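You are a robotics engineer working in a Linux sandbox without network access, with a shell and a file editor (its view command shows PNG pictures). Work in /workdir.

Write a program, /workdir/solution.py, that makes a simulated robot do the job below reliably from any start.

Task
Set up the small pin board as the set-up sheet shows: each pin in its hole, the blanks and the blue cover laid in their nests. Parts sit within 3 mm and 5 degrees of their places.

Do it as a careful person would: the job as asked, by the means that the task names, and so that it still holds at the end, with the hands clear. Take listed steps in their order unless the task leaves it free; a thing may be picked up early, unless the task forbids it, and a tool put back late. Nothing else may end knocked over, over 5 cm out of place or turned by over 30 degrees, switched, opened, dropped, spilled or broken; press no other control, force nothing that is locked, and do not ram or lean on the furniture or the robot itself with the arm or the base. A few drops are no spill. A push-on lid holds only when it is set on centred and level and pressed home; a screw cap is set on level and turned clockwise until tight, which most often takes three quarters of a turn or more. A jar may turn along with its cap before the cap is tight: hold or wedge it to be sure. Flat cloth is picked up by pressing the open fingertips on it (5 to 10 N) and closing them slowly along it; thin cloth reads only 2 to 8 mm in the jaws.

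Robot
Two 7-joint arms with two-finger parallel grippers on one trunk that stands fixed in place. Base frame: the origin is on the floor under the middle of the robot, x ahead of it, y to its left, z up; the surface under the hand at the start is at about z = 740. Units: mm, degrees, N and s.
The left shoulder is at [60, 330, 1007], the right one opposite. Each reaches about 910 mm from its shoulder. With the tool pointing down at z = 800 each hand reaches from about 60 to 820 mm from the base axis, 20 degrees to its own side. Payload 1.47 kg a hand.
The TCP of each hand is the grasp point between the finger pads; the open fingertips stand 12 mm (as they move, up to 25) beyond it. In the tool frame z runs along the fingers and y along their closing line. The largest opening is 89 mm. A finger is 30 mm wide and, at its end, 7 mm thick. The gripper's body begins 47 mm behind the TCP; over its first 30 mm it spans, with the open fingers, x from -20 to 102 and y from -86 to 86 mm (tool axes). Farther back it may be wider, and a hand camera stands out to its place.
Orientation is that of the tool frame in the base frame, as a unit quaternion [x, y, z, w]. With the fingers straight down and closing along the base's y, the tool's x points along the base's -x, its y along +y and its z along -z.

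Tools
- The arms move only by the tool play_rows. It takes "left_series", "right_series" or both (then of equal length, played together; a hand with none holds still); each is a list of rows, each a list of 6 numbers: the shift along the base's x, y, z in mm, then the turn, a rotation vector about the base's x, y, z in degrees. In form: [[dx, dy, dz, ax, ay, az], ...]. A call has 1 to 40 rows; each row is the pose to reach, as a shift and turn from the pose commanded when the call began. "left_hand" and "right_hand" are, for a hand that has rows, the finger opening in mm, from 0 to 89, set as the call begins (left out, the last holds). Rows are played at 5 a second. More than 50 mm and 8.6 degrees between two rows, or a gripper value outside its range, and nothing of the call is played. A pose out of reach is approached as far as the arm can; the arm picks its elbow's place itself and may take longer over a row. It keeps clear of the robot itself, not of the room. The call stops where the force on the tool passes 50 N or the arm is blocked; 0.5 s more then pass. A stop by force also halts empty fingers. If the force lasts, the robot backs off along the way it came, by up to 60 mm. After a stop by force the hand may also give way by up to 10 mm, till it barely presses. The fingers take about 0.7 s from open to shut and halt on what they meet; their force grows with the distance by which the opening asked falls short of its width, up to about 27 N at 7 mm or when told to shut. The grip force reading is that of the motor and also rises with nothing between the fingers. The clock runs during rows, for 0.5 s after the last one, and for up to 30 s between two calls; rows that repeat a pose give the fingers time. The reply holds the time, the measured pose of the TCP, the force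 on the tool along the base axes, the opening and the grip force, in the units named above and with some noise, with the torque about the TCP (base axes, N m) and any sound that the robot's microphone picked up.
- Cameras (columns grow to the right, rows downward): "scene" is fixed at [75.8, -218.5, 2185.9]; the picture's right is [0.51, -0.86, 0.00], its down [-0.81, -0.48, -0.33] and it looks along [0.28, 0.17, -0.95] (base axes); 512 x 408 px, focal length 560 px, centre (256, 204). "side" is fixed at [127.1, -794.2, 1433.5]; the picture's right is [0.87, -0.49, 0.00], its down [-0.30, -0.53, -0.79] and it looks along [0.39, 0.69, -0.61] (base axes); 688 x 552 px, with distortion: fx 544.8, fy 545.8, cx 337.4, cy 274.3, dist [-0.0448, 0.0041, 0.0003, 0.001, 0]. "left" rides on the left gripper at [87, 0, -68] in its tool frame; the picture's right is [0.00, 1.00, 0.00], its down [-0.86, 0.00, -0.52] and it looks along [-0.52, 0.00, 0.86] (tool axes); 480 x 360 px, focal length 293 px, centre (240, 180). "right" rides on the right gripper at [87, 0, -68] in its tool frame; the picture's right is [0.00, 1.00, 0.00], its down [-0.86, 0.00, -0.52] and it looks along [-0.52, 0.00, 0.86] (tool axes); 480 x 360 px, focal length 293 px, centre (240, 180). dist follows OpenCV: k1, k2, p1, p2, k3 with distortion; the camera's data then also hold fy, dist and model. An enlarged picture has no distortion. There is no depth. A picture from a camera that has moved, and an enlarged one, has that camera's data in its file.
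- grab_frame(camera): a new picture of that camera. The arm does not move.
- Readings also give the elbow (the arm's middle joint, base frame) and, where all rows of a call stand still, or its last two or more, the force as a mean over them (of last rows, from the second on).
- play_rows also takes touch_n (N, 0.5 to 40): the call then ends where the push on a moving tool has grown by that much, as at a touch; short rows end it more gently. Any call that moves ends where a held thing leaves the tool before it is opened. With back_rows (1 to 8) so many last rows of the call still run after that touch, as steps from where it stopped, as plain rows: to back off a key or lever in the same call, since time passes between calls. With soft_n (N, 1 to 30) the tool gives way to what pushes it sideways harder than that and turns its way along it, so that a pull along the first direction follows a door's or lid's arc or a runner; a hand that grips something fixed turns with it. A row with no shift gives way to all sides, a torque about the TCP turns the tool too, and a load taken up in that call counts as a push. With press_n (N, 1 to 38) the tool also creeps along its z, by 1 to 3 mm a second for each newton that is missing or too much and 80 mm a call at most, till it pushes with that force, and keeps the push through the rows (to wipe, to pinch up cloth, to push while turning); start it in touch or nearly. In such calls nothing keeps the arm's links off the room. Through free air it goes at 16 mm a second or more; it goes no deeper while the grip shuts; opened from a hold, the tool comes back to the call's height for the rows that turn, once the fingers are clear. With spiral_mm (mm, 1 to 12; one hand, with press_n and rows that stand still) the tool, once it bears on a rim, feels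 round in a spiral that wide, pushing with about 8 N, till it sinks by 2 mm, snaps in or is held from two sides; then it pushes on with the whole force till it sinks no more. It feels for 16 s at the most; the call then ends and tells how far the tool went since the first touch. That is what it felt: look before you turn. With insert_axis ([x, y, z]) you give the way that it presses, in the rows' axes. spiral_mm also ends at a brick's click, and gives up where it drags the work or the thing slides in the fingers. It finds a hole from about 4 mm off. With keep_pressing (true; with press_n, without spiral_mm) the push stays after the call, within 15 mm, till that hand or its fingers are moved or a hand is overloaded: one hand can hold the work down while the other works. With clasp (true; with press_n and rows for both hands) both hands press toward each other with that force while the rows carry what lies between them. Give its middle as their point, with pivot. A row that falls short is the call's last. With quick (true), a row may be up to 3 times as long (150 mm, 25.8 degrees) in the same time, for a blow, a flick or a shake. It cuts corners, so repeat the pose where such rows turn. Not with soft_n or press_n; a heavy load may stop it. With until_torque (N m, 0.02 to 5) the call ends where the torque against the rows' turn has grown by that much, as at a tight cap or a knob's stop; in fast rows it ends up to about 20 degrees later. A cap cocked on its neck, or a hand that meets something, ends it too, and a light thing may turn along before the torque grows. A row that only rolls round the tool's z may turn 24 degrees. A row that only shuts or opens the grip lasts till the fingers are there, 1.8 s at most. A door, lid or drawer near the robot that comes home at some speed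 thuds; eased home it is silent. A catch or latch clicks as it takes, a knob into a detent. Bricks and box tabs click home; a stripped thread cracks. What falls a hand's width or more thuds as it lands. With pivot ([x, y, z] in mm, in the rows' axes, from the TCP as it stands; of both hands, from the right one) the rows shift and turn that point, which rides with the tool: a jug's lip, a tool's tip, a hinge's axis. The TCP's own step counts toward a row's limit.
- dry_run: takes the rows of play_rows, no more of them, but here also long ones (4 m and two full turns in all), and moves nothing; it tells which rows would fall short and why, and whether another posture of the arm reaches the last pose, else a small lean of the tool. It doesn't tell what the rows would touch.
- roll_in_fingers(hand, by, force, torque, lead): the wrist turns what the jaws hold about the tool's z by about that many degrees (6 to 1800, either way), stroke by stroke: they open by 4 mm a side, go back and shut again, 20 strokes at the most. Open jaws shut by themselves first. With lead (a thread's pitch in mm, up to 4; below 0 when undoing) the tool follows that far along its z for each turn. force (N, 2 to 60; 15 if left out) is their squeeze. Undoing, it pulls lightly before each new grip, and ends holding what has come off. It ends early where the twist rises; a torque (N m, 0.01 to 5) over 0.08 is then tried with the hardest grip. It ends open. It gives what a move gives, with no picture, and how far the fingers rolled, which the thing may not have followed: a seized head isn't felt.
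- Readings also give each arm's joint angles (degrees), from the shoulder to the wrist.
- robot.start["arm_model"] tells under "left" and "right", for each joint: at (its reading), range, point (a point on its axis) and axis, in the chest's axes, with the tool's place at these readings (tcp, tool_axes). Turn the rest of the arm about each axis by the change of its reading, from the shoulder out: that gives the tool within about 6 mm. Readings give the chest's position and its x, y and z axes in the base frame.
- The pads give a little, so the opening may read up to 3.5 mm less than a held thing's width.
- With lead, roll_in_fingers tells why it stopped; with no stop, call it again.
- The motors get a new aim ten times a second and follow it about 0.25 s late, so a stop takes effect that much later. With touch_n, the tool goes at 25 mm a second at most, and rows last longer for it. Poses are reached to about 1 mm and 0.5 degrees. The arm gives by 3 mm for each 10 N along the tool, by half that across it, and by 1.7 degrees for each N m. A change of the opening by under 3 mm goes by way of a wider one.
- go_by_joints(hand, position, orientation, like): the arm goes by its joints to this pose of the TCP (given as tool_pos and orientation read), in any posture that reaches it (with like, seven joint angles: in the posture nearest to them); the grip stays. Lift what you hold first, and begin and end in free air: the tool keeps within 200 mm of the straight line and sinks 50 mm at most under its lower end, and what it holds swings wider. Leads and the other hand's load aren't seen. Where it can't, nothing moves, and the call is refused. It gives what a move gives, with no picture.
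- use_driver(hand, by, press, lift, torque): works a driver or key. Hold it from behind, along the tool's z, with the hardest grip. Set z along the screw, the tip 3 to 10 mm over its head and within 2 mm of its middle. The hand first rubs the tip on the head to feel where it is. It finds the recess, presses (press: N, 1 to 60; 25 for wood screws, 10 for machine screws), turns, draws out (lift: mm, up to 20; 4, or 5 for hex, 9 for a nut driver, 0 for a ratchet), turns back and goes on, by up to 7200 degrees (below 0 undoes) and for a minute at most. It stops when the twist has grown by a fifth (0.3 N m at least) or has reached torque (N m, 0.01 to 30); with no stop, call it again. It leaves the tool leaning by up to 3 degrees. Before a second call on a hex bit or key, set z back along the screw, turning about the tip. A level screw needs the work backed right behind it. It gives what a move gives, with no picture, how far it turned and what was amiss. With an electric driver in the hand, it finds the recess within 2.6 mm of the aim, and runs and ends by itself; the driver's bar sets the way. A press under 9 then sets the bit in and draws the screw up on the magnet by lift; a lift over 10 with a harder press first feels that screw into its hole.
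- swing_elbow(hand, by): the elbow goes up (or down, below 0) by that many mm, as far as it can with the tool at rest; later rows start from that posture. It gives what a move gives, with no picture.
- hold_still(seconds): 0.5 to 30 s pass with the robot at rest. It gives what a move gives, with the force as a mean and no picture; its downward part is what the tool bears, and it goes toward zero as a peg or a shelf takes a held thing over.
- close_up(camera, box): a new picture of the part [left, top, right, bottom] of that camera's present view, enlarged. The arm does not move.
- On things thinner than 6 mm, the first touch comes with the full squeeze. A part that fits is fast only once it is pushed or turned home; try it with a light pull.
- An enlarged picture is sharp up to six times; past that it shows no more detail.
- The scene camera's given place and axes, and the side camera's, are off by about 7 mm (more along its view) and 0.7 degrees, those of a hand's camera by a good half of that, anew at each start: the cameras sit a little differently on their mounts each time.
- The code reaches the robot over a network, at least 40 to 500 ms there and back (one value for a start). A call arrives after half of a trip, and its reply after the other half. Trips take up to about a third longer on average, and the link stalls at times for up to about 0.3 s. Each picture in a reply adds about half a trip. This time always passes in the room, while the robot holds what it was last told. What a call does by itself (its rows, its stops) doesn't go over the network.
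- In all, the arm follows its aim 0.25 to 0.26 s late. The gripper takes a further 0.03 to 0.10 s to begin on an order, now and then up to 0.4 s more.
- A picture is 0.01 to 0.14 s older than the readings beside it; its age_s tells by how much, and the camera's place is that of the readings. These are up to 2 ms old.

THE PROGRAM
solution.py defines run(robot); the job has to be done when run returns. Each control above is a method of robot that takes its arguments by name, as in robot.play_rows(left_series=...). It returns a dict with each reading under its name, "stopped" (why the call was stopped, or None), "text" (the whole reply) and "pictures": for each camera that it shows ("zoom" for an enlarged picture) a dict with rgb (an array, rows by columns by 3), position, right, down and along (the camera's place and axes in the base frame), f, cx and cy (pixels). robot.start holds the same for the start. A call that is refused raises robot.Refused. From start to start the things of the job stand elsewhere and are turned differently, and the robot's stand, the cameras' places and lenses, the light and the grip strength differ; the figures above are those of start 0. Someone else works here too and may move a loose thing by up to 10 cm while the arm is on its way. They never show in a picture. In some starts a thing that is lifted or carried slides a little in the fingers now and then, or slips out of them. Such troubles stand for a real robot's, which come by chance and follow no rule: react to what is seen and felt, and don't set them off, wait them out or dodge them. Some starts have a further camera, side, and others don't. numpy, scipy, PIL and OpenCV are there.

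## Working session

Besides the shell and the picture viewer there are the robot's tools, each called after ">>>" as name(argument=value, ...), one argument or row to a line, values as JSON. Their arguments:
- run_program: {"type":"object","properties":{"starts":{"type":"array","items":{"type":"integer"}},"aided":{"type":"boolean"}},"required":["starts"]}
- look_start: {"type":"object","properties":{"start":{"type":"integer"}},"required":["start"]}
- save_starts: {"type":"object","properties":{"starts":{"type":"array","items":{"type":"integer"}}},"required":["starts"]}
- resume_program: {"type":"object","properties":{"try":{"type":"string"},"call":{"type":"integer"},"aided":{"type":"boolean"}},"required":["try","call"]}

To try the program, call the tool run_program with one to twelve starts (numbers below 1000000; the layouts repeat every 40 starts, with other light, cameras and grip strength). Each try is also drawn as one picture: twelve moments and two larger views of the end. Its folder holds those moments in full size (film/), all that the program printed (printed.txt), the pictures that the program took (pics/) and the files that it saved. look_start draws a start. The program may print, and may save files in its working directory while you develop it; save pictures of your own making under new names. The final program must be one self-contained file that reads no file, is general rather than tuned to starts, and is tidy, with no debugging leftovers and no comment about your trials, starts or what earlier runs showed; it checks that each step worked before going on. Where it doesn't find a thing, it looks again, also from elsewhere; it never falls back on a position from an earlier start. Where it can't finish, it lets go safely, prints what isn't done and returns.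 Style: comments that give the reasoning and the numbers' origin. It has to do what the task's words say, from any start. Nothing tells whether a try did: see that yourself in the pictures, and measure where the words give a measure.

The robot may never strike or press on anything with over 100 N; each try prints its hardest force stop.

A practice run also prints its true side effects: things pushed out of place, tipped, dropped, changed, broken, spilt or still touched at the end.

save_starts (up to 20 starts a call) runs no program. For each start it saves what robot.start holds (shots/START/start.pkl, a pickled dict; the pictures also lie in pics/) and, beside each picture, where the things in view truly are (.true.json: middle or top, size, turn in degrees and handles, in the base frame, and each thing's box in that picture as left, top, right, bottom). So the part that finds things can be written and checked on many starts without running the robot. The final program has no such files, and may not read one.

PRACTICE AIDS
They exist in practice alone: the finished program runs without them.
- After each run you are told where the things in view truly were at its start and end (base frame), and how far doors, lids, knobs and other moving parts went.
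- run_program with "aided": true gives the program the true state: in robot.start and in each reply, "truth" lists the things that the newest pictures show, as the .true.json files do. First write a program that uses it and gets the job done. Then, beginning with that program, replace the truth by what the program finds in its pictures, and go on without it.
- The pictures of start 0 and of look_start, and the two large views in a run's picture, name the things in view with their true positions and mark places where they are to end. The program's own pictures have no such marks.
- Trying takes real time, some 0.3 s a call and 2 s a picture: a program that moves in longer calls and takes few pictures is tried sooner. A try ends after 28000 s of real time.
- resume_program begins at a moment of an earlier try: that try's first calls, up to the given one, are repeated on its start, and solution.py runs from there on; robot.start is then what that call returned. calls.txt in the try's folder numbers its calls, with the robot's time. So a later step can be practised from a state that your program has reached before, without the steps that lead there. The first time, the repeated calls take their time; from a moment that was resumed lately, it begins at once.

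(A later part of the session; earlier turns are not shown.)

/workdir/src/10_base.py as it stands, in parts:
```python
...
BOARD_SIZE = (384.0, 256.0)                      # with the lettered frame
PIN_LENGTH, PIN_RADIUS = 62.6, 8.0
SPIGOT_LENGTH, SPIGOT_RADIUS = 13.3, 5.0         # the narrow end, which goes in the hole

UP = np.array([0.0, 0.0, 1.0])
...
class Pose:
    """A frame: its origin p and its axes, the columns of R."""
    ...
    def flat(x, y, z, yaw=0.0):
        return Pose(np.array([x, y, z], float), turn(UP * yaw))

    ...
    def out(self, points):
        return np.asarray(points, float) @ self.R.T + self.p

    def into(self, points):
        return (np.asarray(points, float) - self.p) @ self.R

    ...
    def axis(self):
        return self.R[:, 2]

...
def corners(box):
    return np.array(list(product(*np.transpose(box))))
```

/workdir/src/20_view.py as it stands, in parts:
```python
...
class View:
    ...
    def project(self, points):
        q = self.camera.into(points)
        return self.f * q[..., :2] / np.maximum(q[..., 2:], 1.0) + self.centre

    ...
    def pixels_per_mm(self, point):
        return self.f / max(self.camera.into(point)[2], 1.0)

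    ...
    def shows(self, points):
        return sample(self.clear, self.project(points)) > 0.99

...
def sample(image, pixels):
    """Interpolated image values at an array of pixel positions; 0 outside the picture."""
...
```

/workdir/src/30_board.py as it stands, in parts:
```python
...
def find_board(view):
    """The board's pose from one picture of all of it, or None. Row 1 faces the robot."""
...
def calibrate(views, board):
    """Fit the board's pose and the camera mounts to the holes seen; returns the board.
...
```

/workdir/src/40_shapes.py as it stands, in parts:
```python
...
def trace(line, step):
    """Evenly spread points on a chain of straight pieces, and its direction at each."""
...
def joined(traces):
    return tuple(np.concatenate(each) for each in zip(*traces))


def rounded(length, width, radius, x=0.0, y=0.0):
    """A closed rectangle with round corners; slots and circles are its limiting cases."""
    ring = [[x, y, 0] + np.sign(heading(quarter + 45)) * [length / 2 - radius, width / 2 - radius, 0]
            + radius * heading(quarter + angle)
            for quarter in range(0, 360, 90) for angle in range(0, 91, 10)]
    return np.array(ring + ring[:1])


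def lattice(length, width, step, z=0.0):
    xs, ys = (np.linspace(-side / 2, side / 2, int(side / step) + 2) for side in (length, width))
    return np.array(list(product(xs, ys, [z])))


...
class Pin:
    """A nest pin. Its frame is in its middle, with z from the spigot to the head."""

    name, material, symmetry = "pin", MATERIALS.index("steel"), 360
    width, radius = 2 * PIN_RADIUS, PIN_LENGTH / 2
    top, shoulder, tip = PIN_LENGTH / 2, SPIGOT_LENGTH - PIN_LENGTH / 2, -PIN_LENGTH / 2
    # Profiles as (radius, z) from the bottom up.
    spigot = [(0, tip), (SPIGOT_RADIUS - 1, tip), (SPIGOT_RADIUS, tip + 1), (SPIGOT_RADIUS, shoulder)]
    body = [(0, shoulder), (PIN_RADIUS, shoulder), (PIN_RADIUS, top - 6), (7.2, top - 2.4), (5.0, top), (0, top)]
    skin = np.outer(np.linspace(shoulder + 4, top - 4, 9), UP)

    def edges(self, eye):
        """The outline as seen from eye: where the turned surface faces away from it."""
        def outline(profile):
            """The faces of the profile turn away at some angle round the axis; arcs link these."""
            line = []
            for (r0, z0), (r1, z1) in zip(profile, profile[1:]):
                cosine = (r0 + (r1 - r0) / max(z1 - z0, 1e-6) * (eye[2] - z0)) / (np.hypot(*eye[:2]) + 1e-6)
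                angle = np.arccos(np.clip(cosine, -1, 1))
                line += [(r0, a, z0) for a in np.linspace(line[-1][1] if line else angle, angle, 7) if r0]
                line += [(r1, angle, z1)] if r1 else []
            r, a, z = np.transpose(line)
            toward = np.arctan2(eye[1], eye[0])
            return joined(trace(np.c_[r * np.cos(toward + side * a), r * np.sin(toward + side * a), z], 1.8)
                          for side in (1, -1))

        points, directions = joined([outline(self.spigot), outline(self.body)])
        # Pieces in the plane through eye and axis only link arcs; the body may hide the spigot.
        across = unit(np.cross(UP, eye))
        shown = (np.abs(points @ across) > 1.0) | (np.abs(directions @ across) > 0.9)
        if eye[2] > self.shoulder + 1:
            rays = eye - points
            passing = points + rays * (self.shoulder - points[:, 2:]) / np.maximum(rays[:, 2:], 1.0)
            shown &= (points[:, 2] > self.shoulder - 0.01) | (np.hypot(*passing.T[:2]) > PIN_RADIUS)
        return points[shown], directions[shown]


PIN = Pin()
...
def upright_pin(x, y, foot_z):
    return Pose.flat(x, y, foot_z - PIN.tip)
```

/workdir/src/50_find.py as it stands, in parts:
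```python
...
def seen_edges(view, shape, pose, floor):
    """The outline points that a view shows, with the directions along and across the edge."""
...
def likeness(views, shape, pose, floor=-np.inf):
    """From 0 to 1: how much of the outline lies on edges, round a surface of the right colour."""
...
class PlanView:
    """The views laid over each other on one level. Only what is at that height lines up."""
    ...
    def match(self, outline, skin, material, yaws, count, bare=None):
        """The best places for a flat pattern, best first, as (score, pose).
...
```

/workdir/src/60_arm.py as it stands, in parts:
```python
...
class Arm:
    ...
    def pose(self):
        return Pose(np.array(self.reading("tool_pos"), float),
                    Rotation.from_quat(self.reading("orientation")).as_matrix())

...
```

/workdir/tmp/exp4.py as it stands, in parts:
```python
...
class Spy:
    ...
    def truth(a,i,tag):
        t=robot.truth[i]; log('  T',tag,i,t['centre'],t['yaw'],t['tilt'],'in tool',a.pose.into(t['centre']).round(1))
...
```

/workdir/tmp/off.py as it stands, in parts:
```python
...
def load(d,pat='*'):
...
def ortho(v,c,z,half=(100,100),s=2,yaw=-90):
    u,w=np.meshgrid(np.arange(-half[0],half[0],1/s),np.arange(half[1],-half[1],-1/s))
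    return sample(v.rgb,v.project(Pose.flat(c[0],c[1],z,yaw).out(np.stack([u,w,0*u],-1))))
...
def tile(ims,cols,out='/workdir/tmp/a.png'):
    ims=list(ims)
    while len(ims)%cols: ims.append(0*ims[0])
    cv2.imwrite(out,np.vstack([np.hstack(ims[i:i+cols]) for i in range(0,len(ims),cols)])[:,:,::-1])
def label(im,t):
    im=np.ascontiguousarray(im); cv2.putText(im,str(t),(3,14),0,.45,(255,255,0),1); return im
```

```bash
cd /workdir && cat tmp/off.py tmp/t1.py tmp/exp4.py tmp/mont.py; ls runs; ls runs/008_start0 | head -80
```

```text
import glob,pickle,os,time,sys,numpy as np,cv2
for f in sorted(glob.glob('/workdir/src/*.py')): exec(compile(open(f).read(),f,'exec'))
np.set_printoptions(suppress=True,precision=2,linewidth=200)
class FakeArm: pass
def load(d,pat='*'):
    arms={}; V={}
    fs=sorted(glob.glob(d+'/'+pat+'.pkl'))
    for f in fs:
        p=pickle.load(open(f,'rb'))
        if not isinstance(p,dict) or 'arm' not in p: continue
        a=arms.setdefault(p['arm'],FakeArm()); a.name=p['arm']; a.pose=Pose(p['p'],p['R']); a.opening=p['opening']; a.given_mount=Pose(*p['gm'])
        if not hasattr(a,'mount') or not np.allclose(p['m'][0],p['gm'][0]): a.mount=Pose(*p['m'])
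        v=View(p,a); v.truth=p.get('truth'); v.name=os.path.basename(f)[:-4]; V[v.name]=v
    return V
def ortho(v,c,z,half=(100,100),s=2,yaw=-90):
    u,w=np.meshgrid(np.arange(-half[0],half[0],1/s),np.arange(half[1],-half[1],-1/s))
    return sample(v.rgb,v.project(Pose.flat(c[0],c[1],z,yaw).out(np.stack([u,w,0*u],-1))))
def best_view(V,c):
    return min((v for v in V if sample(v.clear,v.project(np.array(c)+corners([(-30,-30,0),(30,30,0)]))).min()>.9),key=lambda v:np.linalg.norm((v.camera.p-c)[:2])/(v.camera.p-c)[2],default=V[0])
def tile(ims,cols,out='/workdir/tmp/a.png'):
    ims=list(ims)
    while len(ims)%cols: ims.append(0*ims[0])
    cv2.imwrite(out,np.vstack([np.hstack(ims[i:i+cols]) for i in range(0,len(ims),cols)])[:,:,::-1])
def label(im,t):
    im=np.ascontiguousarray(im); cv2.putText(im,str(t),(3,14),0,.45,(255,255,0),1); return im
exec(open('/workdir/tmp/off.py').read())
def draw(v,shape,pose,half=None,size=300,col=(255,0,0)):
    c=v.project(pose.p); r=(half or shape.radius+8)*v.pixels_per_mm(pose.p); s=size/2/r
    M=np.array([[s,0,size/2-s*c[0]],[0,s,size/2-s*c[1]]]); im=cv2.warpAffine(v.rgb,M,(size,size),flags=cv2.INTER_CUBIC)
    for p in v.project(seen_edges(v,shape,pose,0)[0]): 
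        q=(M@np.r_[p,1]).round().astype(int)
        if (q>=0).all() and (q<size).all(): im[q[1],q[0]]=col; cv2.circle(im,tuple(q),1,col,-1) if size>400 else 0
    return im
if __name__=='__main__':
  ims=[];E={'pre':[],'held':[],'post':[]}
  for s in (0,4,9,17,23,24,26,36):
    V=load(f'runs/008_start{s}')
    for k,v in V.items():
        kind=k.rstrip('0123456789')
        if kind in E and int(k[len(kind):])<11:
            t=v.truth[int(k[len(kind):])]
            if t['tilt']>3: continue
            c=np.array(t['centre']); z={771:771.3,778:778}.get(c[2],c[2])
            p0=Pose.flat(c[0]+1,c[1]-1*(kind!='held'),z)
            fl=759.5 if c[2]==778 else 0
            if kind=='held':
                q=v.tool.into(c)*[1,0,1]; p0=Pose(v.tool.out(q),v.tool.R@np.diag([1,-1,-1.]))
                p=fit([v],PIN,p0,(3,1,3,0,3,0),v.tool.R)
            else: p=fit([v],PIN,p0,LEVEL,floor=fl)
            E[kind].append(np.r_[(p.p-[c[0],c[1],z])@v.tool.R,p.axis@v.tool.R[:,0]*57,likeness([v],PIN,p,fl)])
            if len(E[kind]) in (2,12,30): ims.append(label(draw(v,PIN,p,32,480),f'{s} {k}'))
  for k,e in E.items(): print(k,np.mean(e,0),np.std(e,0),np.min(e,0),np.max(e,0))
  tile(ims[:8],4)
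import pickle
class Spy:
    def __init__(s,r): s.r=r; s.start=r.start; s.Refused=r.Refused; s.truth=r.start.get('truth')
    def __getattr__(s,n):
        def f(**k):
            r=getattr(s.r,n)(**k); s.truth=r.get('truth',s.truth); return r
        return f
def dump(v,name):
    pickle.dump(dict(rgb=v.rgb,f=v.f,cx=v.centre[0]+.5,cy=v.centre[1]+.5,arm=v.arm.name,p=v.tool.p,R=v.tool.R,opening=v.opening,gm=(v.arm.given_mount.p,v.arm.given_mount.R),m=(v.arm.mount.p,v.arm.mount.R),truth=v.arm.robot.truth),open(name+'.pkl','wb'))
    return v
LOG=open('log.txt','w')
def log(*a): print(*a,file=LOG,flush=True)
def show(a,tag=''):
    log(tag,a.readings['time_s'],a.reading('tool_pos'),a.reading('joint angles'),a.opening,a.reading('grasp_force'),a.reading('wrist_force'),(a.readings['stopped'] or '')[:120])
def park(a): return Pose(np.array([380,a.side*520,1040.]),pointing_down(a.side*20))
def run(robot):
    robot=Spy(robot)
    rd=dict(robot.start); L,Rt=Arm(robot,'left',rd),Arm(robot,'right',rd)
    def home(a):
        p=Pose(np.array([450,a.side*400,1060.]),pointing_down(0))
        rd.update(robot.go_by_joints(hand=a.name,position=p.p.tolist(),orientation=Rotation.from_matrix(p.R).as_quat().tolist(),like=[-10,-15,0,117,0,78,-10])); show(a)
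    home(L); home(Rt)
    views=[]
    def shot(a,p,yaw,lean):
        a.move(Pose(np.array(p,float),pointing_down(yaw,lean))); show(a); views.append(dump(a.look(),f'v{len(views):02d}'))
    for x,y,l in [(420,-450,18),(560,-420,36),(580,-150,36),(400,-200,10)]: shot(Rt,[x,y,1020],0,l)
    shot(Rt,[480,-80,1070],0,24)
    board=find_board(views[-1]) or find_board(views[2]); log('board',board.p,board.yaw)
    for a in (Rt,L):
        for yaw in (-45,45,135) if a is Rt else (135,45,-45):
            yaw=-a.side*yaw
            shot(a,board.p+[-20,a.side*70,140]+10*heading(yaw),yaw,5)
        if a is Rt: a.move(park(a))
    for x,y,l in [(400,80,10),(580,100,36),(580,300,36),(540,480,36),(420,420,12),(400,250,10)]: shot(L,[x,y,1020],0,l)
    board=calibrate(views,board); log('both',board.p.round(2),round(board.yaw,2),Rt.mount.p.round(2),L.mount.p.round(2))
    def truth(a,i,tag):
        t=robot.truth[i]; log('  T',tag,i,t['centre'],t['yaw'],t['tilt'],'in tool',a.pose.into(t['centre']).round(1))
    def grip(a,op,n=3): a.play([a.pose]*n,op); show(a,'grip')
    def fine(a,pose):
        for i in range(3):
            if np.linalg.norm((a.pose.p-pose.p)[:2])<.5: break
            a.play([pose])
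    box=corners([(-22,-22,-10),(22,22,85)])
    a=L; holes=[h for h in ['A6','B7','D7','A2','B3','D3','D5','B5'] if np.linalg.norm((board.out(HOLES[h])-a.shoulder)[:2])<680 and min(np.linalg.norm((board.out(HOLES[h])-t['centre'])[:2]) for t in robot.truth[:11])>55]
    for i in range(11):
      T=robot.truth; c=np.array(T[i]['centre'])
      if not holes or T[i]['tilt']>3 or not 260<np.linalg.norm((c-a.shoulder)[:2])<640: continue
      if sorted(np.linalg.norm((c-t['centre'])[:2]) for t in T[:11])[1]<46: continue
      try:
        g=Pose(c+UP*30,pointing_down(-90))
        a.move(g.shifted(UP*100),g.shifted(UP*45),opening=36); dump(a.look(c+corners([(-35,-35,-32),(35,35,32)])),f'pre{i}'); truth(a,i,'pre')
        if np.linalg.norm(c-robot.truth[i]['centre'])>2: log('MOVED',i,c); continue
        a.move(g,pace=.4); grip(a,0); truth(a,i,'gripped')
        p=Pose(board.out(HOLES[holes[0]])+UP*48,g.R)
        a.move(g.shifted(UP*90),pace=.5); show(a,'lifted'); truth(a,i,'lifted')
        a.move(p.shifted(UP*85),p.shifted(UP*30))
        dump(a.look(a.pose.out(box)),f'held{i}'); truth(a,i,'held')
        p=Pose(board.out(HOLES[holes.pop(0)])+UP*18-(robot.truth[i]['centre']-a.pose.p),g.R)
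        a.move(p.shifted(UP*17)); fine(a,p.shifted(UP*17))
        log('aim',p.p.round(1)); a.play([a.pose]*7,press_n=8); show(a,'press')
        if a.pose.p[2]>p.p[2]+3: a.play([a.pose]*5,press_n=10,spiral_mm=4); show(a,'spiral')
        grip(a,30); a.move(p.shifted(UP*60)); dump(a.look(p.p+corners([(-35,-35,-55),(35,35,5)])),f'post{i}'); truth(a,i,'post')
      except Failed as e: show(a,'FAILED'); dump(a.look(),f'fail{i}'); truth(a,i,'failed'); a.move(a.pose.shifted(UP*40))
    for i,at in ((15,HOLES['A4']+[60,16,0]),(11,HOLES['G3']+[68.5,-32.5,0]),(12,HOLES['G3']+[68.5,-32.5,0]),(13,HOLES['G7']+[60.5,-32.5,0]),(14,HOLES['G7']+[60.5,-32.5,0])):
      if i==11: a.move(a.pose.shifted(UP*60),park(a)); a=Rt
      T=robot.truth;  c=np.array(T[i]['centre'])
      try:
        g=Pose(c+UP*15,pointing_down(T[i]['yaw']+(180 if a is Rt else 0)))
        a.move(Pose(np.r_[a.pose.p[:2],900],a.pose.R),g.shifted(UP*120),g.shifted(UP*75),opening=60); dump(a.look(),f'pre{i}'); truth(a,i,'pre')
        if np.linalg.norm(c-robot.truth[i]['centre'])>2: log('MOVED',i,c); continue
        a.move(g,pace=.4); grip(a,0); truth(a,i,'gripped')
        p=Pose(board.out(at+UP*23.1),pointing_down(board.yaw+180)) if a is Rt else g
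        a.move(g.shifted(UP*85),pace=.4); show(a,'lifted'); truth(a,i,'lifted')
        a.move(p.shifted(UP*75),pace=.7); dump(a.look(),f'held{i}'); truth(a,i,'held')
        a.move(p.shifted(UP*8),pace=.4); a.play([a.pose]*4,press_n=3); show(a,'press'); truth(a,i,'down'); grip(a,58); a.move(p.shifted(UP*70)); dump(a.look(),f'post{i}'); truth(a,i,'post')
      except Failed as e: show(a,'FAILED'); dump(a.look(),f'fail{i}'); truth(a,i,'failed'); a.move(a.pose.shifted(UP*40))
import sys,cv2,numpy as np,os
# usage: mont.py out cols height files...
out,cols,h=sys.argv[1],int(sys.argv[2]),int(sys.argv[3]); fs=sys.argv[4:]
w=h*4//3; ims=[]
for f in fs:
    im=cv2.imread(f); s=min(h/im.shape[0],w/im.shape[1]); im=cv2.resize(im,None,fx=s,fy=s,interpolation=cv2.INTER_CUBIC if s>1 else cv2.INTER_AREA)
    c=np.zeros((h,w,3),np.uint8); c[:im.shape[0],:im.shape[1]]=im[:h,:w]; cv2.putText(c,os.path.basename(f)[:-4],(3,14),0,0.5,(0,255,255),1); ims.append(c)
while len(ims)%cols: ims.append(np.zeros_like(ims[0]))
cv2.imwrite(out,np.vstack([np.hstack(ims[i:i+cols]) for i in range(0,len(ims),cols)]))
002_start1
004_start0
005_start0
006_start0
007_start0
008_start0
008_start17
008_start23
008_start24
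008_start26
008_start36
008_start4
008_start9
calls.txt
film
film.png
held11.pkl
held12.pkl
held13.pkl
held14.pkl
held15.pkl
held2.pkl
held3.pkl
held7.pkl
held8.pkl
log.txt
pics
post11.pkl
post12.pkl
post13.pkl
post14.pkl
post15.pkl
post2.pkl
post3.pkl
post7.pkl
post8.pkl
pre11.pkl
pre12.pkl
pre13.pkl
pre14.pkl
pre15.pkl
pre2.pkl
pre3.pkl
pre7.pkl
pre8.pkl
printed.txt
solution.py
v00.pkl
v01.pkl
v02.pkl
v03.pkl
v04.pkl
v05.pkl
v06.pkl
v07.pkl
v08.pkl
v09.pkl
v10.pkl
v11.pkl
v12.pkl
v13.pkl
v14.pkl
v15.pkl
v16.pkl
```

View /workdir/start0/pics/000_scene.png

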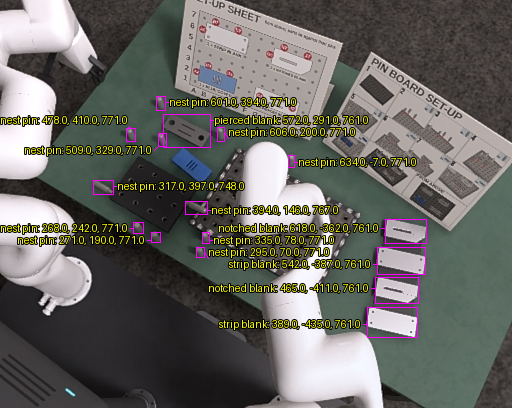

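View /workdir/tmp/a.png

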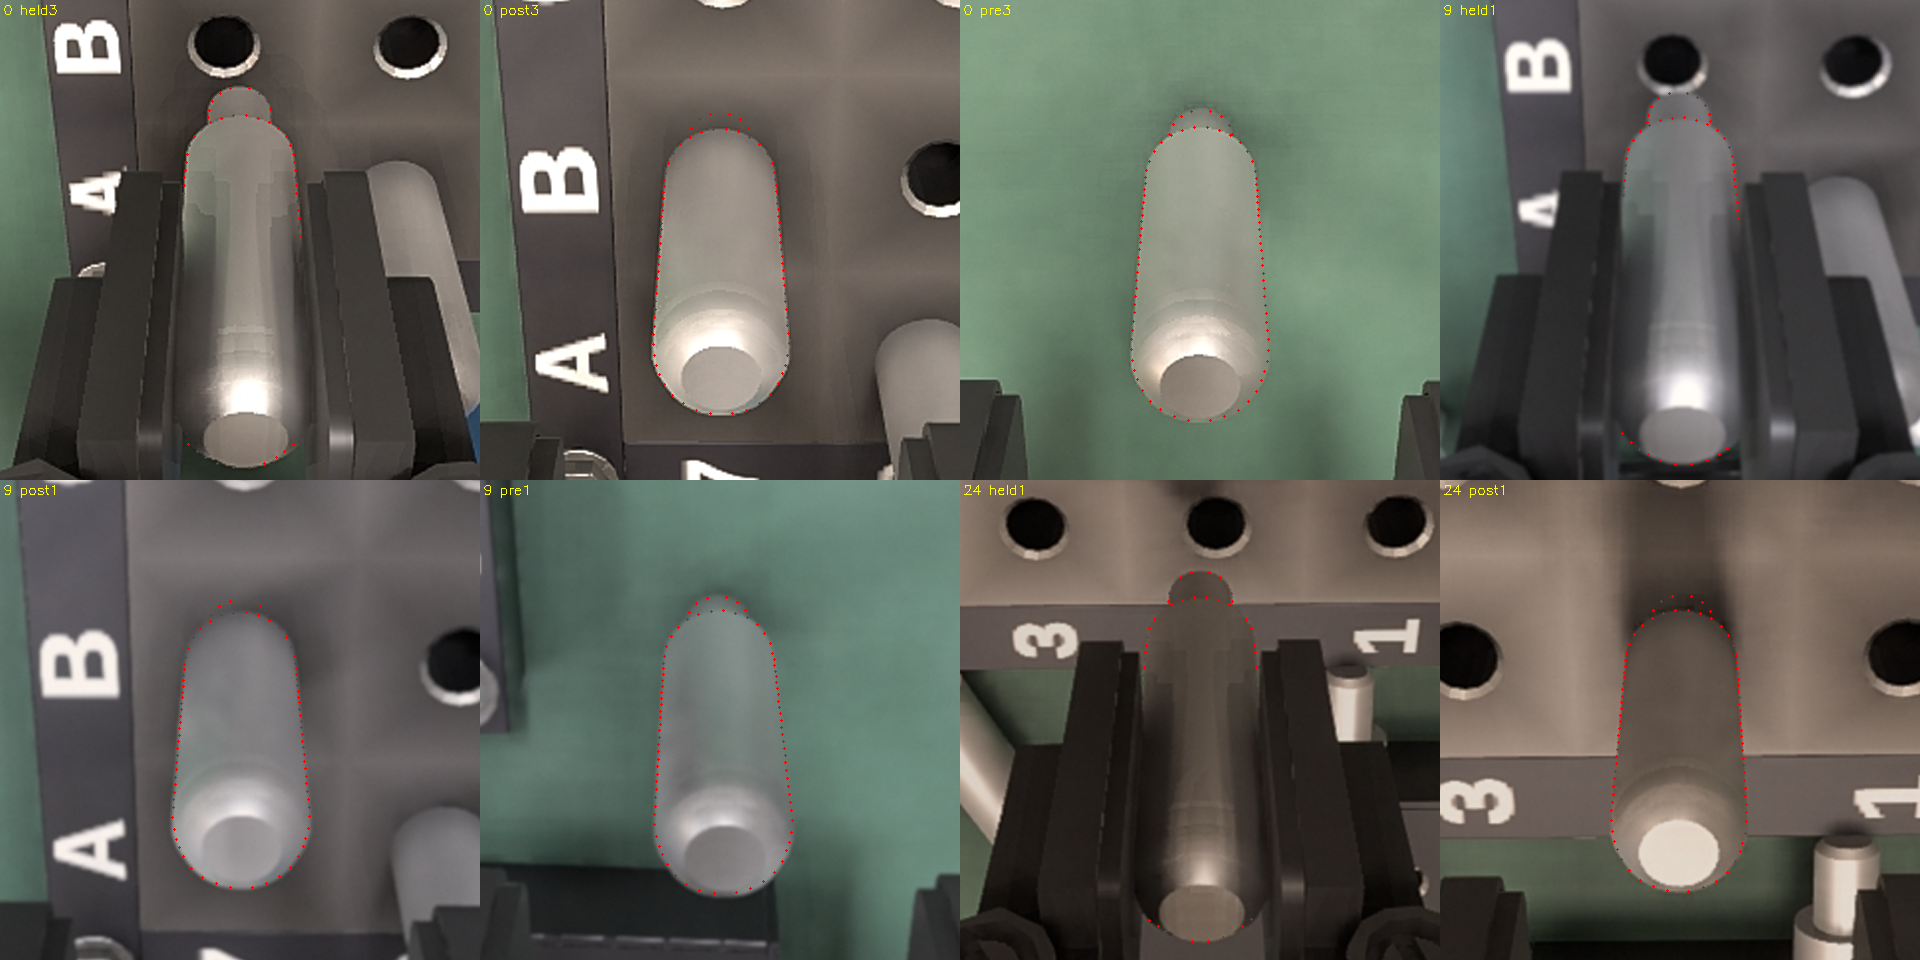

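```bash
cd /workdir && cat >> tmp/off.py <<'E'
def draw(v,shape,pose,half=None,size=300,col=(255,0,0),floor=0):
    c=v.project(pose.p); r=(half or shape.radius+8)*v.pixels_per_mm(pose.p); s=size/2/r
    M=np.array([[s,0,size/2-s*c[0]],[0,s,size/2-s*c[1]]]); im=cv2.warpAffine(v.rgb,M,(size,size),flags=cv2.INTER_CUBIC)
    for p in v.project(seen_edges(v,shape,pose,floor)[0]): 
        q=(M@np.r_[p,1]).round().astype(int)
        if (q>=0).all() and (q<size).all(): im[q[1],q[0]]=col; cv2.circle(im,tuple(q),1,col,-1) if size>400 else 0
    return im
def loadcal(s):
    V=load(f'/workdir/runs/008_start{s}'); S=[V[f'v{i:02d}'] for i in range(17)]
    for v in S: v.arm.mount=v.arm.given_mount
    b=calibrate(S,find_board(S[4]) or find_board(S[2]))
    return V,S,b
DS=(0,4,9,17,23,24,26,36)
E
cat > tmp/t1.py <<'E'
exec(open('/workdir/tmp/off.py').read())
for BORE_Z in (759.2,758.5,758.0):
  E={'pre':[],'held':[],'post':[]}; B={'pre':[],'held':[],'post':[]}
  for s in DS:
    V,S,b=loadcal(s)
    for k,v in V.items():
        kind=k.rstrip('0123456789')
        if kind not in E: continue
        i=int(k[len(kind):]); t=v.truth[i]
        if t['tilt']>3: continue
        c=np.array(t['centre'])
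        if i<11:
            z={771:771.3,778:778}.get(c[2],c[2])
            p0=Pose.flat(c[0]+1,c[1]-1*(kind!='held'),z)
            fl=759.9 if c[2]==778 else 0
            if kind=='held':
                q=v.tool.into(c)*[1,0,1]; p0=Pose(v.tool.out(q),v.tool.R@np.diag([1,-1,-1.]))
                p=fit([v],PIN,p0,(3,1,3,0,3,0),v.tool.R)
            else: p=fit([v],PIN,p0,LEVEL,floor=fl)
            E[kind].append(np.r_[(p.p-[c[0],c[1],z])@v.tool.R,p.axis@v.tool.R[:,0]*57,likeness([v],PIN,p,fl)])
        else:
            sh={11:STRIP,12:STRIP,13:NOTCHED,14:NOTCHED,15:PIERCED}[i]
            p=fit([v],sh,Pose.flat(c[0]+1,c[1]-1,c[2]+1,t['yaw']),LEVEL if kind!='held' else (10,10,3,0,0,10))
            B[kind].append(np.r_[(p.p-c-UP)@v.tool.R,p.yaw-t['yaw'],likeness([v],sh,p)])
  print(BORE_Z)
  for k,e in list(E.items())+list(B.items()): print(k,np.median(e,0),np.std(e,0),np.min(e,0),np.max(e,0))
E
time python3 tmp/t1.py
```

```text
759.2
pre [-0.8   0.17  0.   -0.08  0.74] [0.44 0.34 0.   0.16 0.1 ] [-1.95 -0.66 -0.01 -0.4   0.53] [-0.07  0.94  0.01  0.4   0.91]
held [-0.76 -0.04 -0.09 -0.15  0.74] [0.34 0.35 0.45 0.35 0.1 ] [-1.57 -0.64 -1.43 -1.61  0.5 ] [-0.18  0.63  0.65  0.4   0.87]
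post [-0.41 -0.29 -0.    0.08  0.81] [0.38 0.35 0.   0.18 0.1 ] [-1.56 -0.93 -0.01 -0.32  0.56] [0.15 0.67 0.   0.4  0.95]
pre [-0.44 -0.08  0.   -0.26  0.96] [0.42 0.31 0.   0.28 0.02] [-1.76 -0.73 -0.01 -0.58  0.85] [0.52 0.43 0.01 0.43 0.98]
held [-0.11 -0.23 -0.61 -0.11  0.79] [0.5  0.36 0.41 0.27 0.05] [-1.19 -0.84 -1.54 -0.76  0.62] [1.46 0.63 0.4  0.48 0.88]
post [-0.35 -0.24  0.    0.07  0.94] [0.41 0.39 0.   0.28 0.12] [-1.19 -0.97 -0.   -0.62  0.5 ] [0.51 0.58 0.   0.51 0.98]
758.5
pre [-0.44  0.15  0.   -0.08  0.75] [0.45 0.34 0.   0.16 0.1 ] [-1.63 -0.64 -0.01 -0.4   0.54] [0.28 0.96 0.01 0.4  0.91]
held [-0.52 -0.06  0.44  0.04  0.74] [0.35 0.35 0.61 0.51 0.1 ] [-1.32 -0.68 -2.04 -2.2   0.48] [0.07 0.61 1.16 0.55 0.88]
post [-0.06 -0.29  0.    0.08  0.8 ] [0.39 0.36 0.   0.18 0.1 ] [-1.19 -0.94 -0.   -0.32  0.56] [0.46 0.7  0.01 0.4  0.95]
pre [-0.18 -0.09 -0.   -0.24  0.96] [0.41 0.31 0.   0.26 0.03] [-1.49 -0.69 -0.   -0.56  0.85] [0.78 0.42 0.   0.43 0.98]
held [ 0.01 -0.21  0.03 -0.11  0.79] [0.5  0.36 0.4  0.27 0.05] [-1.09 -0.82 -0.91 -0.75  0.62] [1.68 0.64 0.97 0.49 0.88]
post [-0.1  -0.23  0.    0.12  0.94] [0.4  0.39 0.   0.27 0.11] [-0.89 -0.98 -0.   -0.58  0.52] [0.75 0.55 0.   0.48 0.98]
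758.0
pre [-0.2   0.14  0.   -0.08  0.75] [0.45 0.34 0.   0.16 0.1 ] [-1.36 -0.64 -0.01 -0.4   0.55] [0.53 0.96 0.   0.4  0.91]
held [-0.39 -0.07  0.82  0.16  0.75] [0.38 0.35 0.68 0.64 0.09] [-1.16 -0.69 -1.91 -2.61  0.51] [0.58 0.61 1.5  0.8  0.88]
post [ 0.21 -0.29  0.    0.08  0.8 ] [0.39 0.37 0.   0.18 0.1 ] [-0.93 -0.94 -0.   -0.32  0.56] [0.67 0.73 0.01 0.4  0.94]
pre [ 0.06 -0.08  0.   -0.26  0.96] [0.41 0.31 0.   0.26 0.03] [-1.27 -0.7  -0.   -0.55  0.84] [0.94 0.4  0.01 0.43 0.98]
held [ 0.1  -0.22  0.48 -0.11  0.79] [0.44 0.36 0.38 0.27 0.05] [-1.02 -0.81 -0.48 -0.77  0.62] [1.09 0.63 1.38 0.5  0.88]
post [ 0.1  -0.23 -0.    0.1   0.94] [0.39 0.4  0.   0.29 0.11] [-0.69 -1.03 -0.   -0.61  0.54] [0.91 0.51 0.   0.55 0.98]
real	0m15.023s
user	0m19.416s
sys	0m0.680s
```

```bash
cd /workdir && sed -i 's/^BORE_Z = .*/BORE_Z = BOARD_Z - 1.5      # a hole turns black below its chamfer/' src/30_board.py && sed -i 's/^PIN_LENGTH, PIN_RADIUS = 62.6/PIN_LENGTH, PIN_RADIUS = 63.0/; s/^SPIGOT_LENGTH, SPIGOT_RADIUS = 13.3/SPIGOT_LENGTH, SPIGOT_RADIUS = 13.0/' src/10_base.py && cat > tmp/t2.py <<'E'
exec(open('/workdir/tmp/off.py').read())
ims=[]
for s in DS:
    V,S,b=loadcal(s)
    c=[]
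    for k,v in V.items():
        for t in v.truth[:11]:
            if t['tilt']>70 and v.shows(np.array(t['centre'])+corners([(-25,-25,0),(25,25,0)])).all(): c.append((v.pixels_per_mm(t['centre']),k,t))
    c.sort(key=lambda x:-x[0])
    for m,k,t in c[:2]:
        print(s,k,round(m,1),t)
        ims.append(label(ortho(V[k],t['centre'],t['centre'][2],(40,40),6),f'{s} {k}'))
tile(ims[:8],4)
E
python3 tmp/t2.py | cut -c1-250
```

```text
0 v10 1.4 {'name': 'nest pin', 'centre': [394.0, 146.0, 767.0], 'size': [16.0, 16.0, 63.0], 'yaw': 12.0, 'tilt': 84, 'foot_top_z': [753.0, 782.0]}
0 v09 1.0 {'name': 'nest pin', 'centre': [394.0, 146.0, 767.0], 'size': [16.0, 16.0, 63.0], 'yaw': 12.0, 'tilt': 84, 'foot_top_z': [753.0, 782.0]}
9 v16 0.9 {'name': 'nest pin', 'centre': [433.0, 182.0, 748.0], 'size': [16.0, 16.0, 63.0], 'yaw': 88.0, 'tilt': 90, 'foot_top_z': [737.0, 759.0]}
9 v11 0.9 {'name': 'nest pin', 'centre': [433.0, 182.0, 748.0], 'size': [16.0, 16.0, 63.0], 'yaw': 88.0, 'tilt': 90, 'foot_top_z': [737.0, 759.0]}
23 post15 1.4 {'name': 'nest pin', 'centre': [528.0, 322.0, 748.0], 'size': [16.0, 16.0, 63.0], 'yaw': -90.0, 'tilt': 90, 'foot_top_z': [737.0, 759.0]}
23 held15 1.4 {'name': 'nest pin', 'centre': [528.0, 322.0, 748.0], 'size': [16.0, 16.0, 63.0], 'yaw': -90.0, 'tilt': 90, 'foot_top_z': [737.0, 759.0]}
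24 held0 2.3 {'name': 'nest pin', 'centre': [558.0, 42.0, 748.0], 'size': [16.0, 16.0, 63.0], 'yaw': -91.0, 'tilt': 90, 'foot_top_z': [738.0, 758.0]}
24 v08 1.1 {'name': 'nest pin', 'centre': [436.0, 22.0, 767.0], 'size': [16.0, 16.0, 63.0], 'yaw': -7.0, 'tilt': 79, 'foot_top_z': [750.0, 784.0]}
26 held4 2.4 {'name': 'nest pin', 'centre': [403.0, 24.0, 748.0], 'size': [16.0, 16.0, 63.0], 'yaw': 4.0, 'tilt': 90, 'foot_top_z': [738.0, 757.0]}
26 v03 0.8 {'name': 'nest pin', 'centre': [403.0, 24.0, 748.0], 'size': [16.0, 16.0, 63.0], 'yaw': 4.0, 'tilt': 90, 'foot_top_z': [738.0, 757.0]}
36 v16 0.9 {'name': 'nest pin', 'centre': [482.0, 246.0, 748.0], 'size': [16.0, 16.0, 63.0], 'yaw': -2.0, 'tilt': 90, 'foot_top_z': [737.0, 759.0]}
36 v09 0.9 {'name': 'nest pin', 'centre': [417.0, -1.0, 748.0], 'size': [16.0, 16.0, 63.0], 'yaw': 73.0, 'tilt': 90, 'foot_top_z': [738.0, 757.0]}
```

View /workdir/tmp/a.png

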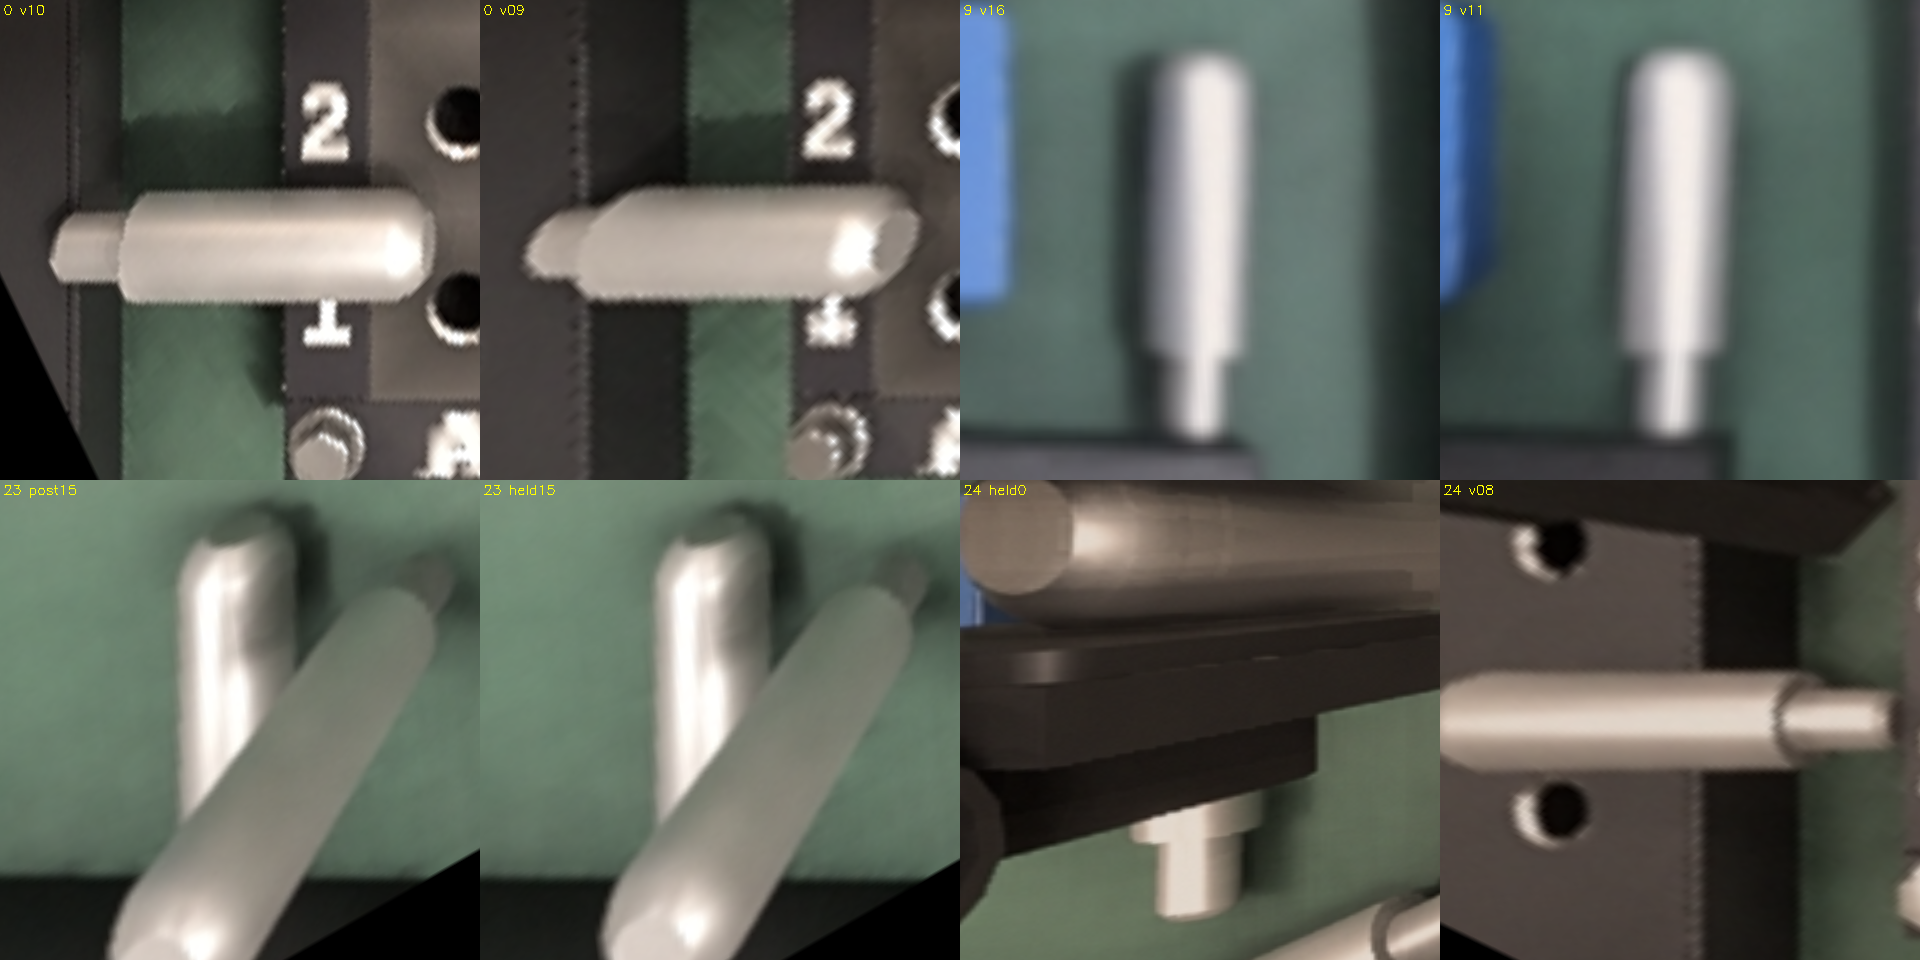

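```bash
cd /workdir && python3 - <<'E'
s=open('src/40_shapes.py').read()
s=s.replace("""        points, directions = joined([outline(self.spigot), outline(self.body)])
""","""        lines = [outline(self.spigot), outline(self.body)]
        if eye[2] > self.top + 0.4 * np.hypot(*eye[:2]):
            lines.append(self.face)
        points, directions = joined(lines)
""")
s=s.replace("""    skin = np.outer(np.linspace(shoulder""","""    face = trace(rounded(9, 9, 4.5) + UP * top, 1.8)
    skin = np.outer(np.linspace(shoulder""")
open('src/40_shapes.py','w').write(s)
E
cat > tmp/t1.py <<'E'
exec(open('/workdir/tmp/off.py').read())
D=[loadcal(s)[0] for s in DS]
def ev(rt=4.5,r1=7.2,d1=2.4,d2=6,ch=1,rs=5,R=8,sl=13):
  P=Pin; P.shoulder=P.tip+sl
  P.body=[(0,P.shoulder),(R,P.shoulder),(R,P.top-d2),(r1,P.top-d1),(rt,P.top),(0,P.top)]
  P.spigot=[(0,P.tip),(rs-ch,P.tip),(rs,P.tip+ch),(rs,P.shoulder)]; P.face=trace(rounded(2*rt,2*rt,rt)+UP*P.top,1.8)
  E={'pre':[],'held':[],'post':[]}
  for V in D:
    for k,v in V.items():
        kind=k.rstrip('0123456789')
        if kind not in E: continue
        i=int(k[len(kind):]); t=v.truth[i]
        if t['tilt']>3 or i>10: continue
        c=np.array(t['centre'])
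        z={771:771.5,778:778.5}.get(c[2],c[2])
        p0=Pose.flat(c[0]+1,c[1]-1*(kind!='held'),z)
        fl=759.9 if c[2]==778 else 0
        if kind=='held':
            q=v.tool.into(c)*[1,0,1]; p0=Pose(v.tool.out(q),v.tool.R@np.diag([1,-1,-1.]))
            p=fit([v],PIN,p0,(3,1,3,0,3,0),v.tool.R)
        else: p=fit([v],PIN,p0,LEVEL,floor=fl)
        pts,al,ac,sh=seen_edges(v,PIN,p,fl)
        g=np.sqrt(np.linalg.norm(sample(v.colours,v.project(pts+.15*ac))-sample(v.colours,v.project(pts-.15*ac)),axis=1))
        E[kind].append(np.r_[(p.p-[c[0],c[1],z])@v.tool.R,p.axis@v.tool.R[:,0]*57,likeness([v],PIN,p,fl),np.average(g,weights=sh)])
  return E
def sc(**k): return np.mean(np.concatenate(list(ev(**k).values()))[:,5])
cur=dict(rt=4.5,r1=7.2,d1=2.4,d2=6,ch=1,rs=5)
b=sc(**cur)
for it in range(2):
  for k,st in dict(rt=.2,r1=.2,d1=.4,d2=1,ch=.4,rs=.15).items():
    for d in (st,-st):
        while True:
            n=dict(cur); n[k]+=d; x=sc(**n)
            if x>b+.002: b,cur=x,n
            else: break
print(cur,b)
for k,e in ev(**cur).items(): print(k,np.median(e,0),np.std(e,0),np.min(e,0),np.max(e,0))
E
time python3 tmp/t1.py
```

```text
{'rt': 4.7, 'r1': 7.0, 'd1': 2.4, 'd2': 5, 'ch': 0.6, 'rs': 5} 4.014773094128904
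pre [-0.39  0.15  0.   -0.08  0.77  3.64] [0.51 0.34 0.   0.16 0.08 0.46] [-1.74 -0.64 -0.01 -0.4   0.59  3.03] [0.57 0.97 0.01 0.4  0.9  5.1 ]
held [-1.   -0.05  0.69  0.14  0.72  4.09] [0.36 0.33 0.41 0.24 0.07 0.54] [-1.92 -0.66 -0.21 -0.5   0.51  3.18] [-0.39  0.62  1.38  0.68  0.84  5.37]
post [ 0.3  -0.27  0.    0.08  0.81  4.32] [0.46 0.37 0.   0.18 0.1  0.74] [-0.86 -0.92 -0.   -0.32  0.53  2.97] [1.07 0.75 0.01 0.4  0.92 5.57]
real	0m35.499s
user	0m36.582s
sys	0m0.815s
```

```bash
cd /workdir && python3 - <<'E'
s=open('tmp/t1.py').read()
s=s[:s.index('def sc(')]
s=s.replace("R=8,sl=13):\n  P=Pin;","R=8,sl=13,L=63):\n  P=Pin; P.top=L/2; P.tip=-L/2;").replace("{771:771.5,778:778.5}","{771:740+L/2,778:760-sl+L/2}")
s+='''
for L,sl in ((62.6,13.6),(62.6,13),(62.5,12.5),(63,14)):
  print(L,sl)
  for k,e in ev(4.7,7.0,2.4,5,.6,5,8,sl,L).items(): print(k,np.mean(e,0),np.std(e,0))
'''
open('tmp/t1.py','w').write(s)
E
python3 tmp/t1.py
```

```text
62.6 13.6
pre [-0.59  0.09  0.   -0.04  0.76  3.73] [0.47 0.34 0.   0.16 0.07 0.47]
held [-0.42 -0.05  0.09 -0.13  0.71  4.09] [0.39 0.33 0.4  0.28 0.07 0.54]
post [-0.3  -0.25  0.    0.06  0.82  4.49] [0.41 0.35 0.   0.18 0.09 0.74]
62.6 13
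pre [-0.67  0.1   0.   -0.04  0.77  3.77] [0.48 0.34 0.   0.16 0.08 0.48]
held [-0.86 -0.05  0.39 -0.13  0.72  4.08] [0.36 0.33 0.4  0.22 0.07 0.54]
post [-0.02 -0.24  0.    0.06  0.81  4.47] [0.43 0.36 0.   0.18 0.09 0.76]
62.5 12.5
pre [-0.76  0.1   0.   -0.04  0.77  3.74] [0.53 0.34 0.   0.16 0.08 0.47]
held [-1.06 -0.04  0.48 -0.15  0.71  4.01] [0.36 0.33 0.4  0.24 0.08 0.53]
post [ 0.25 -0.24  0.    0.06  0.78  4.32] [0.46 0.37 0.   0.18 0.1  0.74]
63 14
pre [-0.36  0.09  0.   -0.04  0.76  3.72] [0.48 0.34 0.   0.16 0.08 0.47]
held [-0.32 -0.05  0.14  0.09  0.71  4.03] [0.4  0.33 0.4  0.35 0.07 0.53]
post [-0.3  -0.25  0.    0.06  0.82  4.49] [0.41 0.35 0.   0.18 0.09 0.74]
```

```bash
cd /workdir && sed -i 's/^BORE_Z = .*/BORE_Z = BOARD_Z - 1.8      # a hole turns black below its chamfer/' src/30_board.py && sed -i 's/^SPIGOT_LENGTH, SPIGOT_RADIUS = 13.0/SPIGOT_LENGTH, SPIGOT_RADIUS = 14.0/' src/10_base.py && python3 - <<'E'
s=open('src/40_shapes.py').read()
s=s.replace("(PIN_RADIUS, top - 6), (7.2, top - 2.4), (5.0, top)","(PIN_RADIUS, top - 5), (7.0, top - 2.4), (4.7, top)").replace("rounded(9, 9, 4.5)","rounded(9.4, 9.4, 4.7)").replace("(SPIGOT_RADIUS - 1, tip), (SPIGOT_RADIUS, tip + 1)","(4.3, tip), (SPIGOT_RADIUS, tip + 0.7)")
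open('src/40_shapes.py','w').write(s)
E
cat > tmp/t3.py <<'E'
exec(open('/workdir/tmp/off.py').read())
REG=np.array([[150,-700],[900,620.]])
ring=trace(rounded(16,16,8),1.5); disc=lattice(8,8,3)
for s in DS:
    V,S,b=loadcal(s); T=S[-1].truth; t0=time.time()
    out=[]
    for foot in (740,746):
        pv=PlanView(S,REG,foot+58)
        for sc,p in pv.match(ring,disc,0,[0],40):
            q=fit(S,PIN,upright_pin(*p.p[:2],foot),(10,10,0,0,0,0),spans=(3,2,1),floor=740 if foot==740 else 759.9)
            d=[np.linalg.norm(q.p-t['centre']) for t in T[:11]]
            out.append((likeness(S,PIN,q,740 if foot==740 else 759.9),sc,foot,int(np.argmin(d)),min(d),*q.p[:2]))
    out.sort(reverse=True)
    n=sum(t['tilt']<5 for t in T[:11])
    tp=[o for o in out if o[4]<2.5]; fp=[o for o in out if o[4]>14]; wr=[o for o in out if 2.5<=o[4]<=14]
    print(s,n,len(tp),round(time.time()-t0,1),'tp',np.array(tp)[:,0],np.array(tp)[:,1].min().round(2),np.array(tp)[:,4].max().round(2),'\n wrong',np.array(wr)[:4,0],'fp',np.array(fp)[:3,[0,1,5,6]].ravel(),np.array(fp)[:,1].max())
E
time python3 tmp/t3.py
```

```text
0 9 9 5.0 tp [0.76 0.76 0.76 0.74 0.74 0.72 0.68 0.67 0.64] 0.51 0.97 
 wrong [0.69 0.67 0.63 0.63] fp [   0.4     0.3   402.   -484.85    0.4     0.29  742.51 -269.17    0.39    0.3   398.9  -485.54] 0.5128023624420166
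4 11 11 5.0 tp [0.68 0.66 0.65 0.63 0.63 0.63 0.63 0.63 0.58 0.58 0.52] 0.65 0.92 
 wrong [0.58 0.57 0.57 0.54] fp [   0.45    0.27  786.07 -468.98    0.35    0.32  257.96   90.54    0.34    0.27  776.54 -412.43] 0.46072691679000854
9 9 9 4.6 tp [0.69 0.69 0.66 0.65 0.65 0.64 0.63 0.62 0.6 ] 0.51 0.74 
 wrong [0.6  0.6  0.59 0.58] fp [   0.58    0.3   241.8   265.75    0.56    0.3   236.51  265.62    0.41    0.29  672.13 -241.99] 0.48210856318473816
17 10 10 4.7 tp [0.78 0.78 0.72 0.71 0.64 0.62 0.61 0.61 0.6  0.44] 0.6 0.89 
 wrong [0.64 0.64 0.59 0.59] fp [   0.44    0.38  839.34  414.78    0.41    0.39  843.54  416.8     0.39    0.27  715.74 -111.71] 0.49285054206848145
23 10 10 4.7 tp [0.7  0.69 0.68 0.68 0.68 0.62 0.6  0.57 0.57 0.52] 0.61 0.9 
 wrong [0.67 0.64 0.6  0.5 ] fp [   0.41    0.27  826.59  483.4     0.41    0.31  424.09 -459.19    0.4     0.28  758.06  -71.14] 0.519184947013855
24 8 8 4.4 tp [0.69 0.68 0.63 0.62 0.61 0.58 0.58 0.55] 0.51 0.94 
 wrong [0.59 0.57 0.49 0.48] fp [   0.37    0.29  806.09 -558.68    0.35    0.27  766.02 -341.51    0.35    0.31  731.89 -301.63] 0.4881574511528015
26 10 10 4.8 tp [0.76 0.72 0.71 0.69 0.69 0.67 0.63 0.63 0.6  0.59] 0.58 1.16 
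 wrong [0.67 0.64 0.61 0.55] fp [   0.41    0.27  457.12 -584.58    0.39    0.26  676.48 -609.74    0.39    0.27  427.37 -577.99] 0.48813188076019287
36 9 9 4.5 tp [0.75 0.75 0.75 0.72 0.72 0.67 0.67 0.64 0.64] 0.65 0.99 
 wrong [0.59 0.59 0.58 0.56] fp [   0.38    0.26  648.14 -529.72    0.38    0.28  620.25 -538.79    0.37    0.27  649.45 -530.66] 0.5430436730384827
real	0m41.341s
user	0m43.967s
sys	0m0.634s
```

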